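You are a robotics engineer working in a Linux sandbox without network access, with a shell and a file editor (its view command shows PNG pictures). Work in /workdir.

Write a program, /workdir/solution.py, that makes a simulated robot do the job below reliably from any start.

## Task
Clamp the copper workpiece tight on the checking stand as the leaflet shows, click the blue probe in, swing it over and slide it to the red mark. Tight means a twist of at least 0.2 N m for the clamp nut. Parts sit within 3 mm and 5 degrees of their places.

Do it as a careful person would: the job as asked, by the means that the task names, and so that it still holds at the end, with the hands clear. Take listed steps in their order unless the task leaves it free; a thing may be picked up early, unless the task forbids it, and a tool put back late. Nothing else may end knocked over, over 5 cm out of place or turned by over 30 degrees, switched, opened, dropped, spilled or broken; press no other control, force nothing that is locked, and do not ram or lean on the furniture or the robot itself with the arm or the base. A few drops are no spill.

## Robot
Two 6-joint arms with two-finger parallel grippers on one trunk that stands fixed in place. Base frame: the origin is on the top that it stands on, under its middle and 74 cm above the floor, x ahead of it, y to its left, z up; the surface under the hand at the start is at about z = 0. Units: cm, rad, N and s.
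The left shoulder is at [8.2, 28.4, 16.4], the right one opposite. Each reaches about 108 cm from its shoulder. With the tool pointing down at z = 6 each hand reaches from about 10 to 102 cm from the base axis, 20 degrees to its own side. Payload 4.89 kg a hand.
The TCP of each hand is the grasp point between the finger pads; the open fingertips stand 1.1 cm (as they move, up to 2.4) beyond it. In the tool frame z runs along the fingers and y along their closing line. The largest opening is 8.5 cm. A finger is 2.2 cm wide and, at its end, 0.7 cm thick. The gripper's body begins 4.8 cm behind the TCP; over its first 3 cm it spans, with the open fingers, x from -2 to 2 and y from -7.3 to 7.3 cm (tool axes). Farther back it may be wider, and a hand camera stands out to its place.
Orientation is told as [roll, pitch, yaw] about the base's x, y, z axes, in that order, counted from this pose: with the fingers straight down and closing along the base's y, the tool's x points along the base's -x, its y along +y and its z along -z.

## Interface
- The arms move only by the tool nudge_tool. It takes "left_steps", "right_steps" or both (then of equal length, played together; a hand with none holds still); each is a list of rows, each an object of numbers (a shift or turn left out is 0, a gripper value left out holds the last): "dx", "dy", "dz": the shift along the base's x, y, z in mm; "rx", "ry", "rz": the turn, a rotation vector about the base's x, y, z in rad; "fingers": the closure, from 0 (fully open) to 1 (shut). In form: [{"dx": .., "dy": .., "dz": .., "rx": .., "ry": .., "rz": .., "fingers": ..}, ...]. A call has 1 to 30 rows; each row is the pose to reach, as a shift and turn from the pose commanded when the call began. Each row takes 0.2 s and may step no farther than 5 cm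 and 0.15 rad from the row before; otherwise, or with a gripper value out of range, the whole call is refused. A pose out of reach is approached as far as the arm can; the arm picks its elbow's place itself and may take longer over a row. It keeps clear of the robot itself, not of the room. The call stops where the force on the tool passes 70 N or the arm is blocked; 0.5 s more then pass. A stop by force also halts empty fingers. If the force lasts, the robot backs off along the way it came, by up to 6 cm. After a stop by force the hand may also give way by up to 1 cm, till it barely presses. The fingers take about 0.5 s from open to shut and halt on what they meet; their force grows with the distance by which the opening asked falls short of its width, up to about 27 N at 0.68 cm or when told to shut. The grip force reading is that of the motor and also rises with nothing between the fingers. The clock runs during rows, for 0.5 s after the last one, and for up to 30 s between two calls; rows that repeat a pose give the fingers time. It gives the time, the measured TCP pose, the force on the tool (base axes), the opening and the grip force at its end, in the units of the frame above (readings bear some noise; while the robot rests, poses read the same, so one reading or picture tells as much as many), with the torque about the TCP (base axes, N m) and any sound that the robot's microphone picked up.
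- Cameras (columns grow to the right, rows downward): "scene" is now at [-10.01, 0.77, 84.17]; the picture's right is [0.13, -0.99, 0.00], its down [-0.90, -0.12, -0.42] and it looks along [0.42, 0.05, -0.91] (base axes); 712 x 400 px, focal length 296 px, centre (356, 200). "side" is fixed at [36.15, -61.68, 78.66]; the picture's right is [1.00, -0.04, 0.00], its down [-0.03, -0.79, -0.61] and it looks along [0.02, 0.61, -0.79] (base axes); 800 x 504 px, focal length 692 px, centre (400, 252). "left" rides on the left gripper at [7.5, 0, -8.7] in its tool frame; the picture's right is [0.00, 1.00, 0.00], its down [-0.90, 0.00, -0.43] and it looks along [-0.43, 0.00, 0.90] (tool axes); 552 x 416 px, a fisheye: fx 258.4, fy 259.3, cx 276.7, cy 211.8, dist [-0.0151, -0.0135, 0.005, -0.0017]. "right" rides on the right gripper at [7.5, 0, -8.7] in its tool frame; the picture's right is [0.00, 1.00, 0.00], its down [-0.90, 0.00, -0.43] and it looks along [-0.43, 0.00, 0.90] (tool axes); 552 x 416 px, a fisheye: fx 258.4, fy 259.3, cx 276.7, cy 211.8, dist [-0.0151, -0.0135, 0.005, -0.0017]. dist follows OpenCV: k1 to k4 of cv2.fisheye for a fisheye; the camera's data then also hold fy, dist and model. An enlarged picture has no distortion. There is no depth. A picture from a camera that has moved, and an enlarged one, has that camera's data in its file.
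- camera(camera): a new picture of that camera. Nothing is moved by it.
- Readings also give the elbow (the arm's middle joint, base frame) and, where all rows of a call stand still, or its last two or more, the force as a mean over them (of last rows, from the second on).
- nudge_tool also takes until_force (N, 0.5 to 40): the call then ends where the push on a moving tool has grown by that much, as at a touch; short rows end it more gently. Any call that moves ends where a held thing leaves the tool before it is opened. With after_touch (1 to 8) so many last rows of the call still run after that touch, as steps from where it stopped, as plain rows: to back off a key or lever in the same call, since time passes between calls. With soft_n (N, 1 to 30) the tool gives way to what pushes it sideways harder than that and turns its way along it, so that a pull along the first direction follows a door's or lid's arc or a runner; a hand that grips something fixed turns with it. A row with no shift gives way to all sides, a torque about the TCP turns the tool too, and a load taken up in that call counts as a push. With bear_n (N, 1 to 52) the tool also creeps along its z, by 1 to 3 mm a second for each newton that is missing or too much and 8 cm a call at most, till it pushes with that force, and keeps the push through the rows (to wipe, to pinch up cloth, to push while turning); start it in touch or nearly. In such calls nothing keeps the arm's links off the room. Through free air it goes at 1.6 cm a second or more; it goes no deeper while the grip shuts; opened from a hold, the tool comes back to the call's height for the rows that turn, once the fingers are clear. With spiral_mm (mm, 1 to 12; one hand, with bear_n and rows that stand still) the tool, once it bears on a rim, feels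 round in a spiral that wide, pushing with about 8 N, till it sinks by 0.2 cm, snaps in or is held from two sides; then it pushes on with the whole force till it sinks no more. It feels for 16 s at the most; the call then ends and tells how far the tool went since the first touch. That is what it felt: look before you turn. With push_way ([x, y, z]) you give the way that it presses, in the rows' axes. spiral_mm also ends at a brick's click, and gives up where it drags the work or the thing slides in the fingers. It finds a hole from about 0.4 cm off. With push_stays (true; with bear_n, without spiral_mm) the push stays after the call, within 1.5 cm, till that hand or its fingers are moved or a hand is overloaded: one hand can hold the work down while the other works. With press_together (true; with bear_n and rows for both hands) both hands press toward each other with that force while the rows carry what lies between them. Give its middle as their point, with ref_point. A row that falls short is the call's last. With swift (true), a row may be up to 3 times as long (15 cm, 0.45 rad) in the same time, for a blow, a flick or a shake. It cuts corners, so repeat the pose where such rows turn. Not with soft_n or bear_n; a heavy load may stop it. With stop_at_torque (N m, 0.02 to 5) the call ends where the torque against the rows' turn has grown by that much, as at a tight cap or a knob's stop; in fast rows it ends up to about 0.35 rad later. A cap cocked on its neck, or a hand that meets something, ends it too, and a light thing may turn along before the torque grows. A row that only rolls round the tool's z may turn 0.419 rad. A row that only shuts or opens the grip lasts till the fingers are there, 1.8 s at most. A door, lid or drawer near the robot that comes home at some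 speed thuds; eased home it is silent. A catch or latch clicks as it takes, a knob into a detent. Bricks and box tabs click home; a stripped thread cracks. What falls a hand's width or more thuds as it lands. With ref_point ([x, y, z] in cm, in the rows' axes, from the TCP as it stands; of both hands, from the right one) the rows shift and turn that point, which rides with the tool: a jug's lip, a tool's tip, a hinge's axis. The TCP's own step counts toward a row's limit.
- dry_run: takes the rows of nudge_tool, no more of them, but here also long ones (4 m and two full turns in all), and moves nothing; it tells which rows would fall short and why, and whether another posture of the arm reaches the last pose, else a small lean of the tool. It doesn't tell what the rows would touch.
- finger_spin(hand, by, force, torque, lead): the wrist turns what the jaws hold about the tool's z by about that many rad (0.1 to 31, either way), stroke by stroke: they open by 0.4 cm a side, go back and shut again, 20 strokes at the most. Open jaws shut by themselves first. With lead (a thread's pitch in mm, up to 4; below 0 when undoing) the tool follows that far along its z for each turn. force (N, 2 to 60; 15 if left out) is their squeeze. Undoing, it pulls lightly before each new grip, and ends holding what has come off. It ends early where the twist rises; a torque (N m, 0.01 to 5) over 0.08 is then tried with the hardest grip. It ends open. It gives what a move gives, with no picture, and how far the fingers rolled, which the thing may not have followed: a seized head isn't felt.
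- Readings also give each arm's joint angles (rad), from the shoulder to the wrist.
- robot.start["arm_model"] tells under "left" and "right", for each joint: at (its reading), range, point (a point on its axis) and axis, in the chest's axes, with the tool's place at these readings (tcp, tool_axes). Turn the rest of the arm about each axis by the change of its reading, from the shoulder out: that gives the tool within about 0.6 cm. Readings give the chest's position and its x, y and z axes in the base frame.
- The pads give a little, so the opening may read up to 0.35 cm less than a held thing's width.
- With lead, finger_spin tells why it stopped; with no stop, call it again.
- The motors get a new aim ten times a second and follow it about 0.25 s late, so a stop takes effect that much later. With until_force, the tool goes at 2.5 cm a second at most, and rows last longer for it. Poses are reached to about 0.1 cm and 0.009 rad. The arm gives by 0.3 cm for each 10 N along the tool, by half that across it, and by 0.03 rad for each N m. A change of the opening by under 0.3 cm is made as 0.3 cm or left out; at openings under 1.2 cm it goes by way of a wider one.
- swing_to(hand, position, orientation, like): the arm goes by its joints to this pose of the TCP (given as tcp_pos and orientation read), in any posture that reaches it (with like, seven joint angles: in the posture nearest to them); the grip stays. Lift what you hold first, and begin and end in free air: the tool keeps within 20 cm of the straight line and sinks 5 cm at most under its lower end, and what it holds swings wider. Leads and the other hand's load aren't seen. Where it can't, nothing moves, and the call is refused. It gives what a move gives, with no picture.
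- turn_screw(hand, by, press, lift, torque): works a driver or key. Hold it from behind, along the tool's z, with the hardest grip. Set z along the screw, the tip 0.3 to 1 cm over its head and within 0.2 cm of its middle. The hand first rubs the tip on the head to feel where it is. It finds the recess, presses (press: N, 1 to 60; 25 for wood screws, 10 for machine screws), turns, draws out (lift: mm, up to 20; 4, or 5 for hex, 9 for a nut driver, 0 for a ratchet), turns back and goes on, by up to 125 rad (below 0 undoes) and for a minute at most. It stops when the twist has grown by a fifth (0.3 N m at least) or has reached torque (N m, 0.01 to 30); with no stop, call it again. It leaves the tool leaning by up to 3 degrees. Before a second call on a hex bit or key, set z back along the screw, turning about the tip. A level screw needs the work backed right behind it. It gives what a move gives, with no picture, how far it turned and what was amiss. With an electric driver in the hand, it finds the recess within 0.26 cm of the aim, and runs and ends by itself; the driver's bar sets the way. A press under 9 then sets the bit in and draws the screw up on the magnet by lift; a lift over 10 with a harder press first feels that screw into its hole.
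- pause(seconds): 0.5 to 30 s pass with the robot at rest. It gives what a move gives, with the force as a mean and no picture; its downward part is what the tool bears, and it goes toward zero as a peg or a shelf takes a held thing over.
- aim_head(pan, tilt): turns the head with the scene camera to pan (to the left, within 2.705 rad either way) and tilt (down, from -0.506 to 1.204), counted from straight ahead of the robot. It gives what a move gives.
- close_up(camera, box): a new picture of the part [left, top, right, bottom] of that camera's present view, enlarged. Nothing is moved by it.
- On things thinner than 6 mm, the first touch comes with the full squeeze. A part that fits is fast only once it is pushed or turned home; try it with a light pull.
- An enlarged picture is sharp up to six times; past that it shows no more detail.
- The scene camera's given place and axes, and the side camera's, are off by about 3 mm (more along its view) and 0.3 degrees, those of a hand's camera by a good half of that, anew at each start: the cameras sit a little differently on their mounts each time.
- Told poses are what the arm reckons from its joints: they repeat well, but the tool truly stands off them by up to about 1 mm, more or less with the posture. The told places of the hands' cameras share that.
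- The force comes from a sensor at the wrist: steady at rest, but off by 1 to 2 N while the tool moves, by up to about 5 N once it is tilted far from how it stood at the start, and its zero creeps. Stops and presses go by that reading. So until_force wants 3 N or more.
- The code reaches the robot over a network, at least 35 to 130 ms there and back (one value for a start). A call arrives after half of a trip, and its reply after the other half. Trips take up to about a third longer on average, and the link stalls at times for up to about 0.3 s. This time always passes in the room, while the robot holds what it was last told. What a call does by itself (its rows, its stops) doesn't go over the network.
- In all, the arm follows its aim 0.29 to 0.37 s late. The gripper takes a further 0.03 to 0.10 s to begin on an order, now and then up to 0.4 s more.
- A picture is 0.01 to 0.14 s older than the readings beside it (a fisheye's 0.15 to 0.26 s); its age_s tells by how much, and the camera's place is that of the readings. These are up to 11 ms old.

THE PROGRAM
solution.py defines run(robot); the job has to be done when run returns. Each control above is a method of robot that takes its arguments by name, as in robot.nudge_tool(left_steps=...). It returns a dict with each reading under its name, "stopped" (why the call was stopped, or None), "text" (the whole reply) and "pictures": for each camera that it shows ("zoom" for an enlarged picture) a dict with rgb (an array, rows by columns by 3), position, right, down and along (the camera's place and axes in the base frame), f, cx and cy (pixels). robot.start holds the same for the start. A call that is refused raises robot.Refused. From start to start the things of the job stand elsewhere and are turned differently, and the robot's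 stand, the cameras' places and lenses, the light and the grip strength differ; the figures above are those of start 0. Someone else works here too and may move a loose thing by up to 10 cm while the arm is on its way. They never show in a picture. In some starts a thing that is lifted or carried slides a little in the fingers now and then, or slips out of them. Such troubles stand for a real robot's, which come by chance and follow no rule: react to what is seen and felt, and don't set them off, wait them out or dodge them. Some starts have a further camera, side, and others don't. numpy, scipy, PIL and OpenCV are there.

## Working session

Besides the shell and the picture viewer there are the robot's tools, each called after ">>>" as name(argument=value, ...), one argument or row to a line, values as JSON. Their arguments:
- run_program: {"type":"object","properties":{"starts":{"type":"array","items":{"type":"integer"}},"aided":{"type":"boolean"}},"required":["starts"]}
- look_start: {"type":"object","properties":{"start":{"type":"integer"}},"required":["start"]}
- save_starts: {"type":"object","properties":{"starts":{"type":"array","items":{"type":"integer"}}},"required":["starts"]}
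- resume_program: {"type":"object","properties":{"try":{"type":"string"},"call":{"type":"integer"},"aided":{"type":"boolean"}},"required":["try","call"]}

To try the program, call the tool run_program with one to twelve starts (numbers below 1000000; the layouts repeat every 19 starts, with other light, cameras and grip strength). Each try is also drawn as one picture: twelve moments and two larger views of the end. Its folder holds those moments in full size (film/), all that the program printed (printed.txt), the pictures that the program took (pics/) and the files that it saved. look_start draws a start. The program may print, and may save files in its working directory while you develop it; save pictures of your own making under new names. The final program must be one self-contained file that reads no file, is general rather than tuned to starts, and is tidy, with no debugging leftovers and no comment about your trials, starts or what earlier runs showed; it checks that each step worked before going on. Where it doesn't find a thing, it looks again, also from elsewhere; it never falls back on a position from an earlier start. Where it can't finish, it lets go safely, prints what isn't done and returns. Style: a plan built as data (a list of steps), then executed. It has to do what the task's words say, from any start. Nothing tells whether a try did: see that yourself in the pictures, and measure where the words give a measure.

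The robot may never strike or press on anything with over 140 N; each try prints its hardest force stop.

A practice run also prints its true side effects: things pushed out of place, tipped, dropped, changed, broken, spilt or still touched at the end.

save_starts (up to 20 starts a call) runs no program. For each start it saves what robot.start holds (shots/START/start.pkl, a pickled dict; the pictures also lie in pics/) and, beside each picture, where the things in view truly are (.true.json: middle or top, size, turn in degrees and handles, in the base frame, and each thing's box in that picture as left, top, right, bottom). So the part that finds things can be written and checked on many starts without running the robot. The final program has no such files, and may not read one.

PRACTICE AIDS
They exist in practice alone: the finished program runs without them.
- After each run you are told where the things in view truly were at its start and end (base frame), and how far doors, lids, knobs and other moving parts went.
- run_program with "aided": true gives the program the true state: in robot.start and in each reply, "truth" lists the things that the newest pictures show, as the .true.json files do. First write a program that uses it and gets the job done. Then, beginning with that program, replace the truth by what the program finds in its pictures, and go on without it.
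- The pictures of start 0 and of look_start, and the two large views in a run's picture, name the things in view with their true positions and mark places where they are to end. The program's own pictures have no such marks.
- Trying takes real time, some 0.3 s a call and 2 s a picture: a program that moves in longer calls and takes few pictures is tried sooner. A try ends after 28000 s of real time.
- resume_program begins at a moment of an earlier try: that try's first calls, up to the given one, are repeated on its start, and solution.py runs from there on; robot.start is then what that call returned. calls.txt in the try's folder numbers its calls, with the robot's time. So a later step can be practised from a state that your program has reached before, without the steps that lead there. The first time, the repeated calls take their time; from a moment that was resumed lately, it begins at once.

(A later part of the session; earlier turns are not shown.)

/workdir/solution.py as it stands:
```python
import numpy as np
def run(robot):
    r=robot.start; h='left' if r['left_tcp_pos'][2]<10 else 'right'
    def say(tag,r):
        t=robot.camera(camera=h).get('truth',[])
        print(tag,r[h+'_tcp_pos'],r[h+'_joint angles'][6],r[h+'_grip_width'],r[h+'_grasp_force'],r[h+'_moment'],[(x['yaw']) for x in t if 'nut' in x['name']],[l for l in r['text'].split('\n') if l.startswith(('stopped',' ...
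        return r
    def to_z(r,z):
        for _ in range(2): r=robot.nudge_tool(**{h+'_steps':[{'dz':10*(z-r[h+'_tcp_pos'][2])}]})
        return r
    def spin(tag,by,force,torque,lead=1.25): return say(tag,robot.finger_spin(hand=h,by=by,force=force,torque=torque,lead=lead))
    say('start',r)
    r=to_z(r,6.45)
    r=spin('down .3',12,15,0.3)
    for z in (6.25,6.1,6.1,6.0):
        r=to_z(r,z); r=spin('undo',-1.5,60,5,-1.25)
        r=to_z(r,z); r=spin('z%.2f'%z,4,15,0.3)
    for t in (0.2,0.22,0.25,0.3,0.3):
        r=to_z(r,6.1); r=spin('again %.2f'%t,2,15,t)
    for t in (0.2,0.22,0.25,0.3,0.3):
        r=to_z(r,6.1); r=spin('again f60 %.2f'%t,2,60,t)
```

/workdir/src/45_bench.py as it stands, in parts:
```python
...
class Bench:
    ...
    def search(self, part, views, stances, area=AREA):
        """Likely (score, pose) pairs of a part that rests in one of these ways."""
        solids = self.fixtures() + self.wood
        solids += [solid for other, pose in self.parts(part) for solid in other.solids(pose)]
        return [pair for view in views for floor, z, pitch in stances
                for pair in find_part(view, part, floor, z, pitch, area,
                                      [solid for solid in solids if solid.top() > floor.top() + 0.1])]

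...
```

>>> resume_program(
  try="030_start42",
  call=1695,
  aided=true,
)

```text
start 42: the program ran to its end; ended at 1196 s after 77 calls; force stops 0; side effects: none; picture: runs/033_start42/film.png
truly, at the start (base frame, cm): locating pin middle [26.1, -9.7, 1.5], turned 64.0 degrees; locating pin middle [41.1, 7.8, 1.5], turned -87.0 degrees; copper test workpiece middle [12.3, 8.2, 0.8], turned 45.0 degrees; clamp washer middle [44.5, 10.5, 2.1], turned -90.0 degrees; clamp nut middle [21.0, 1.5, 0.8], turned 89.0 degrees; gauging probe middle [27.0, -23.0, 6.6], turned -90.0 degrees; notebook middle [60.0, 35.0, 0.7], turned -84.0 degrees; probe leaflet middle [60.4, -14.8, 13.3], turned -96.0 degrees; probe slide middle [40.9, -16.8, 7.9], slid to 0.0 (shut 0.0, open 4.2); swing arm middle [42.3, -15.3, 8.0], turned to 80.0 degrees (shut 0.0, open 80.0); scrap tray middle [36.0, -45.8, 1.5], turned -90.0 degrees; clogged element middle [41.0, -57.0, 2.8], turned -90.0 degrees
truly, at the end (base frame, cm): locating pin middle [33.0, -10.3, 2.1], turned 63.0 degrees; locating pin middle [33.0, -0.7, 2.1], turned 180.0 degrees; copper test workpiece middle [33.0, -5.5, 2.8], turned -90.0 degrees; clamp washer middle [33.0, -3.8, 3.4], turned -171.0 degrees; clamp nut middle [33.0, -3.9, 4.3], turned -65.0 degrees; gauging probe middle [27.0, -23.0, 6.6], turned -90.0 degrees; swing arm middle [42.3, -15.3, 8.0], turned to 80.0 degrees (shut 0.0, open 80.0); probe slide middle [40.9, -16.8, 7.9], slid to 0.0 (shut 0.0, open 4.2); probe leaflet middle [60.4, -14.8, 13.3], turned -96.0 degrees; clogged element middle [41.0, -57.0, 2.8], turned -90.0 degrees; scrap tray middle [36.0, -45.8, 1.5], turned -90.0 degrees; new element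 middle [31.0, -57.0, 2.8], turned -90.0 degrees; filter leaflet middle [61.9, -72.0, 13.3], turned -90.0 degrees
truly, parts that move: probe slide slides from 0 (shut) to 42 (open) mm: 0 at the start, 0 to 0 on the way, 0 at the end; swing arm turns from 0 (shut) to 80 (open) degrees: 80 at the start, 80 to 80 on the way, 80 at the end
01', 'strokes: 2']
z6.25 [32.99, -3.91, 6.26] -1.876 3.87 0.1 [0.08, 0.0, -0.01] [-48.0] ['fingers rolled: 1.972', 'strokes: 3', 'stopped: it turns too hard, or the strokes slip, at about 0.21 N m']
undo [33.03, -3.91, 6.12] -0.38 3.87 0.1 [0.07, -0.02, 0.0] [37.0] ['fingers rolled: -1.501', 'strokes: 2']
z6.10 [33.07, -3.87, 6.02] -2.391 3.87 0.0 [0.06, 0.0, -0.01] [-52.0] ['fingers rolled: 1.571', 'strokes: 3', 'stopped: it turns too hard, or the strokes slip, at about 0.25 N m']
undo [33.03, -3.85, 6.12] -0.892 3.84 0.0 [0.09, -0.02, -0.01] [29.0] ['fingers rolled: -1.501', 'strokes: 2']
z6.10 [33.1, -3.79, 6.04] -1.599 3.84 0.0 [0.05, 0.02, 0.0] [-52.0] ['fingers rolled: 1.047', 'strokes: 3', 'stopped: it turns too hard, or the strokes slip, at about 0.22 N m']
undo [32.9, -3.77, 5.96] -0.094 3.84 0.0 [0.13, -0.06, -0.01] [32.0] ['fingers rolled: -1.501', 'strokes: 2']
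z6.00 [32.94, -3.94, 5.96] -1.998 3.87 0.1 [0.12, 0.01, -0.01] [-64.0] ['fingers rolled: 1.361', 'strokes: 3', 'stopped: it turns too hard, or the strokes slip, at about 0.28 N m']
again 0.20 [32.96, -3.93, 6.18] -2.182 3.87 0.1 [0.06, -0.03, -0.02] [-64.0] ['fingers rolled: 0.0', 'strokes: 2', 'stopped: the twist at the wrist rose to the torque asked for']
again 0.22 [32.93, -3.95, 6.02] -2.07 3.84 0.1 [0.13, 0.01, -0.01] [-64.0] ['fingers rolled: 0.541', 'strokes: 3', 'stopped: the twist at the wrist rose to the torque asked for']
again 0.25 [33.04, -3.91, 5.96] -2.049 3.87 0.0 [0.17, -0.01, -0.02] [-64.0] ['fingers rolled: 2.007', 'strokes: 4']
again 0.30 [33.05, -3.91, 6.01] -1.92 3.87 0.1 [0.12, -0.12, -0.01] [-64.0] ['fingers rolled: 2.007', 'strokes: 3']
again 0.30 [33.04, -3.9, 5.99] -1.792 3.87 0.1 [0.14, -0.04, -0.01] [-65.0] ['fingers rolled: 2.007', 'strokes: 3']
again f60 0.20 [33.06, -3.88, 5.99] -1.841 3.87 0.0 [0.13, -0.02, -0.02] [-65.0] ['fingers rolled: 0.0', 'strokes: 2', 'stopped: the twist at the wrist rose to the torque asked for']
again f60 0.22 [33.08, -3.86, 6.11] -1.876 3.84 0.0 [0.15, -0.03, -0.01] [-64.0] ['fingers rolled: 0.0', 'strokes: 2', 'stopped: the twist at the wrist rose to the torque asked for']
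again f60 0.25 [32.99, -3.94, 5.98] -1.754 3.84 0.0 [0.14, -0.03, -0.01] [-65.0] ['fingers rolled: 2.007', 'strokes: 3']
again f60 0.30 [33.04, -3.89, 6.03] -1.62 3.87 0.0 [0.16, -0.01, -0.02] [-65.0] ['fingers rolled: 2.007', 'strokes: 3']
again f60 0.30 [33.09, -3.92, 5.96] -2.557 3.84 0.1 [0.12, 0.0, -0.01] [-65.0] ['fingers rolled: 2.007', 'strokes: 2']
```

```bash
cd /workdir; head -4 runs/033_start42/printed.txt; ls runs/033_start42/pics | tail -3; grep -rh "tighten\|spin " runs/029_start2/printed.txt | cut -c1-170
```

```text
start [33.02, -3.87, 6.48] -2.623 3.87 0.1 [0.06, 0.0, -0.01] [155.0] ['fingers rolled: 12.008', 'strokes: 5']
down .3 [33.02, -3.86, 6.28] -0.897 3.87 0.3 [0.1, -0.06, -0.02] [-50.0] ['fingers rolled: 10.263', 'strokes: 6', 'stopped: it turns too hard, or the strokes slip, at about 0.26 N m']
undo [32.99, -3.88, 6.25] 0.597 3.87 0.1 [0.12, -0.01, -0.01] [25.0] ['fingers rolled: -1.501', 'strokes: 2']
z6.25 [32.99, -3.91, 6.26] -1.876 3.87 0.1 [0.08, 0.0, -0.01] [-48.0] ['fingers rolled: 1.972', 'strokes: 3', 'stopped: it turns too hard, or the strokes slip, at about 0.21 N m']
1827_left.png
1831_left.json
1831_left.png
[235 367] spin text ['fingers rolled: 12.008', 'strokes: 5']
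[235 367] spin 0.0 [ 0.13  0.02  0.31 -2.57 -0.  ] [-0.6 -0.2  0.5]
[236 417] spin text ['fingers rolled: 12.008', 'strokes: 5']
[236 417] spin 0.0 [ 0.17  0.02 -0.01 -1.99  0.  ] [-0.7  0.1  0.1]
[237 465] spin text ['fingers rolled: 9.774', 'strokes: 5', 'stopped: the twist at the wrist rose to the torque asked for']
[237 465] spin 0.1 [ 0.18  0.02 -0.32 -1.45  0.01] [-1.  -0.1 -0.3]
[246 505] spin text ['fingers rolled: 3.002', 'strokes: 5']
[246 505] tighten 0.0 [33.05 -3.89  5.99 -2.52 -0.01] [-0.9 -0.1 -0.4]
[247 531] spin text ['fingers rolled: 3.002', 'strokes: 3']
[247 531] tighten 0.0 [32.96 -3.96  5.95 -2.37 -0.01] [-0.6  0.4 -0.6]
[248 551] spin text ['fingers rolled: 3.002', 'strokes: 2']
[248 551] tighten 0.0 [32.91 -3.92  5.93 -3.27 -0.01] [-0.3 -0.3 -0.5]
[249 586] spin text ['fingers rolled: 3.002', 'strokes: 4']
[249 586] tighten 0.0 [33.01 -3.92  6.   -3.13 -0.  ] [-1.   0.  -0.1]
[250 612] spin text ['fingers rolled: 3.002', 'strokes: 3']
[250 612] tighten 0.0 [33.01 -3.92  5.96 -2.98 -0.  ] [-0.5  0.2 -0.4]
[251 642] spin text ['fingers rolled: 3.002', 'strokes: 4']
[251 642] tighten 0.0 [32.97 -3.94  5.95 -2.85 -0.  ] [-0.9  0.1  0. ]
[252 666] spin text ['fingers rolled: 1.379', 'strokes: 3', 'stopped: the twist at the wrist rose to the torque asked for']
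[252 666] tighten 0.3 [32.99 -3.9   5.95 -1.09 -0.  ] [-0.9  0.  -0.3]
Done: tighten the nut.
```

```bash
cd /workdir; cat > tmp/x2.py <<'E'
import numpy as np,re
def run(robot):
    r=robot.start; h='left' if r['left_tcp_pos'][2]<10 else 'right'
    def say(tag,r):
        t=robot.camera(camera=h).get('truth',[])
        s=re.search(r'rolled: (\S+)',r['text'])[1]+' '+('rose' if 'rose to' in r['text'] else ''.join(re.findall(r'about ([\d.]+) N m',r['text'])))
        print(tag,r[h+'_tcp_pos'][2],[int(x['yaw']) for x in t if 'nut' in x['name'] or 'washer' in x['name']],s,end=' | ')
        return r
    def to_z(r,z):
        for _ in range(2): r=robot.nudge_tool(**{h+'_steps':[{'dz':10*(z-r[h+'_tcp_pos'][2])}]})
        return r
    def spin(tag,by,force,torque,lead=1.25): return say(tag,robot.finger_spin(hand=h,by=by,force=force,torque=torque,lead=lead))
    r=to_z(r,6.3)
    r=spin('down',12,15,0.1)
    for z,t in PLANX:
        r=to_z(r,6.1); r=robot.finger_spin(hand=h,by=-1.2,force=60,torque=5,lead=-1.25)
        r=to_z(r,z); r=spin('\nz%.2f t%.2f'%(z,t),4,15,t)
        if t>.25: r=to_z(r,z); r=spin('+',1.5,60,t)
E
(echo "PLANX=[(z,.3) for z in (6.15,6.05,5.95,5.85,6.15,6.05,5.95,5.85,6.0,5.9)]"; cat tmp/x2.py) > solution.py
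```

```text
(no output)
```

>>> resume_program(
  try="030_start42",
  call=1695,
  aided=true,
)

```text
start 42: the program ran to its end; ended at 1380 s after 114 calls; force stops 0; side effects: none; picture: runs/034_start42/film.png
truly, at the start (base frame, cm): locating pin middle [26.1, -9.7, 1.5], turned 64.0 degrees; locating pin middle [41.1, 7.8, 1.5], turned -87.0 degrees; copper test workpiece middle [12.3, 8.2, 0.8], turned 45.0 degrees; clamp washer middle [44.5, 10.5, 2.1], turned -90.0 degrees; clamp nut middle [21.0, 1.5, 0.8], turned 89.0 degrees; gauging probe middle [27.0, -23.0, 6.6], turned -90.0 degrees; notebook middle [60.0, 35.0, 0.7], turned -84.0 degrees; probe leaflet middle [60.4, -14.8, 13.3], turned -96.0 degrees; probe slide middle [40.9, -16.8, 7.9], slid to 0.0 (shut 0.0, open 4.2); swing arm middle [42.3, -15.3, 8.0], turned to 80.0 degrees (shut 0.0, open 80.0); scrap tray middle [36.0, -45.8, 1.5], turned -90.0 degrees; clogged element middle [41.0, -57.0, 2.8], turned -90.0 degrees
truly, at the end (base frame, cm): locating pin middle [33.0, -10.3, 2.1], turned 63.0 degrees; locating pin middle [33.0, -0.7, 2.1], turned 180.0 degrees; copper test workpiece middle [33.0, -5.5, 2.8], turned -90.0 degrees; clamp washer middle [33.0, -3.9, 3.4], turned -175.0 degrees; clamp nut middle [33.0, -3.9, 4.3], turned -82.0 degrees; gauging probe middle [27.0, -23.0, 6.6], turned -90.0 degrees; swing arm middle [42.3, -15.3, 8.0], turned to 80.0 degrees (shut 0.0, open 80.0); probe slide middle [40.9, -16.8, 7.9], slid to 0.0 (shut 0.0, open 4.2); probe leaflet middle [60.4, -14.8, 13.3], turned -96.0 degrees; clogged element middle [41.0, -57.0, 2.8], turned -90.0 degrees; scrap tray middle [36.0, -45.8, 1.5], turned -90.0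 degrees; new element middle [31.0, -57.0, 2.8], turned -90.0 degrees; filter leaflet middle [61.9, -72.0, 13.3], turned -90.0 degrees
truly, parts that move: probe slide slides from 0 (shut) to 42 (open) mm: 0 at the start, 0 to 0 on the way, 0 at the end; swing arm turns from 0 (shut) to 80 (open) degrees: 80 at the start, 80 to 80 on the way, 80 at the end
down 6.06 [-171, -41] 9.442 rose | 
z6.15 t0.30 5.99 [-171, -52] 3.84 rose | + 6.16 [-172, -53] 1.501  | 
z6.05 t0.30 5.97 [-172, -56] 3.299 0.25 | + 6.0 [-172, -57] 1.501  | 
z5.95 t0.30 5.93 [-173, -64] 3.997  | + 6.0 [-173, -64] 1.501  | 
z5.85 t0.30 6.01 [-173, -70] 1.92 0.29 | + 5.99 [-174, -72] 1.501  | 
z6.15 t0.30 6.03 [-174, -71] 0.82 rose | + 6.18 [-174, -71] 1.501  | 
z6.05 t0.30 6.0 [-173, -71] 3.997  | + 6.01 [-173, -71] 1.501  | 
z5.95 t0.30 5.95 [-174, -75] 3.997  | + 5.96 [-174, -75] 1.501  | 
z5.85 t0.30 5.96 [-175, -78] 3.997  | + 6.01 [-175, -80] 1.501  | 
z6.00 t0.30 5.96 [-175, -79] 3.997  | + 6.01 [-175, -79] 1.501  | 
z5.90 t0.30 6.0 [-175, -81] 2.566 rose | + 5.95 [-175, -82] 1.501  |
```

```bash
cd /workdir; (echo "PLANX=[(6.0,t) for t in (.05,.08,.12,.16,.2,.24,.3,.36,.45,.2,.12)]"; cat tmp/x2.py) > solution.py
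```

```text
(no output)
```

>>> resume_program(
  try="029_start3",
  call=246,
  aided=true,
)

```text
start 3: the program ran to its end; ended at 832 s after 93 calls; force stops 0; side effects: none; picture: runs/035_start3/film.png
truly, at the start (base frame, cm): locating pin middle [35.7, 9.6, 1.5], turned -165.0 degrees; locating pin middle [20.5, -13.6, 1.5], turned -37.0 degrees; copper test workpiece middle [33.5, 27.7, 0.8], turned -6.0 degrees; clamp washer middle [44.5, 10.5, 2.1], turned -90.0 degrees; clamp nut middle [23.7, 3.5, 0.8], turned -105.0 degrees; gauging probe middle [27.0, -23.0, 6.6], turned -90.0 degrees; swing arm middle [42.3, -15.3, 8.0], turned to 80.0 degrees (shut 0.0, open 80.0); probe slide middle [40.9, -16.8, 7.9], slid to 0.0 (shut 0.0, open 4.2); probe leaflet middle [59.5, -5.9, 13.3], turned -91.0 degrees; notebook middle [60.0, 35.0, 0.7], turned -84.0 degrees
truly, at the end (base frame, cm): locating pin middle [33.0, -10.3, 2.1], turned -166.0 degrees; locating pin middle [33.0, -0.7, 2.1], turned 39.0 degrees; copper test workpiece middle [33.0, -5.4, 2.8], turned -90.0 degrees; clamp washer middle [33.0, -3.9, 3.4], turned 152.0 degrees; clamp nut middle [33.0, -3.9, 4.3], turned 123.0 degrees; gauging probe middle [27.0, -23.0, 6.6], turned -90.0 degrees; swing arm middle [42.3, -15.3, 8.0], turned to 80.0 degrees (shut 0.0, open 80.0); probe slide middle [40.9, -16.8, 7.9], slid to 0.0 (shut 0.0, open 4.2); probe leaflet middle [59.5, -5.9, 13.3], turned -91.0 degrees; clogged element middle [41.0, -57.0, 2.8], turned -90.0 degrees; scrap tray middle [36.0, -45.8, 1.5], turned -90.0 degrees; new element middle [31.0, -57.0, 2.8], turned -90.0 degrees; filter leaflet middle [61.9, -72.0, 13.3], turned -90.0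 degrees
truly, parts that move: swing arm turns from 0 (shut) to 80 (open) degrees: 80 at the start, 80 to 80 on the way, 80 at the end; probe slide slides from 0 (shut) to 42 (open) mm: 0 at the start, 0 to 0 on the way, 0 at the end
down 6.1 [-147, 126] 9.46 rose | 
z6.00 t0.05 5.97 [-149, 140] 0.681 rose | 
z6.00 t0.08 5.99 [-149, 129] 1.414 rose | 
z6.00 t0.12 5.94 [159, 127] 1.082 rose | 
z6.00 t0.16 5.99 [159, 120] 1.082 rose | 
z6.00 t0.20 6.03 [159, 119] 1.082 rose | 
z6.00 t0.24 5.94 [154, 109] 1.414 rose | 
z6.00 t0.30 5.96 [153, 118] 1.414 rose | + 6.04 [153, 117] 0.0 rose | 
z6.00 t0.36 5.95 [153, 108] 1.78 rose | + 6.05 [153, 108] 0.0 rose | 
z6.00 t0.45 6.0 [152, 112] 2.758 rose | + 5.99 [152, 110] 1.501  | 
z6.00 t0.20 6.01 [152, 121] 0.681 rose | 
z6.00 t0.12 6.05 [152, 123] 1.065 rose |
```

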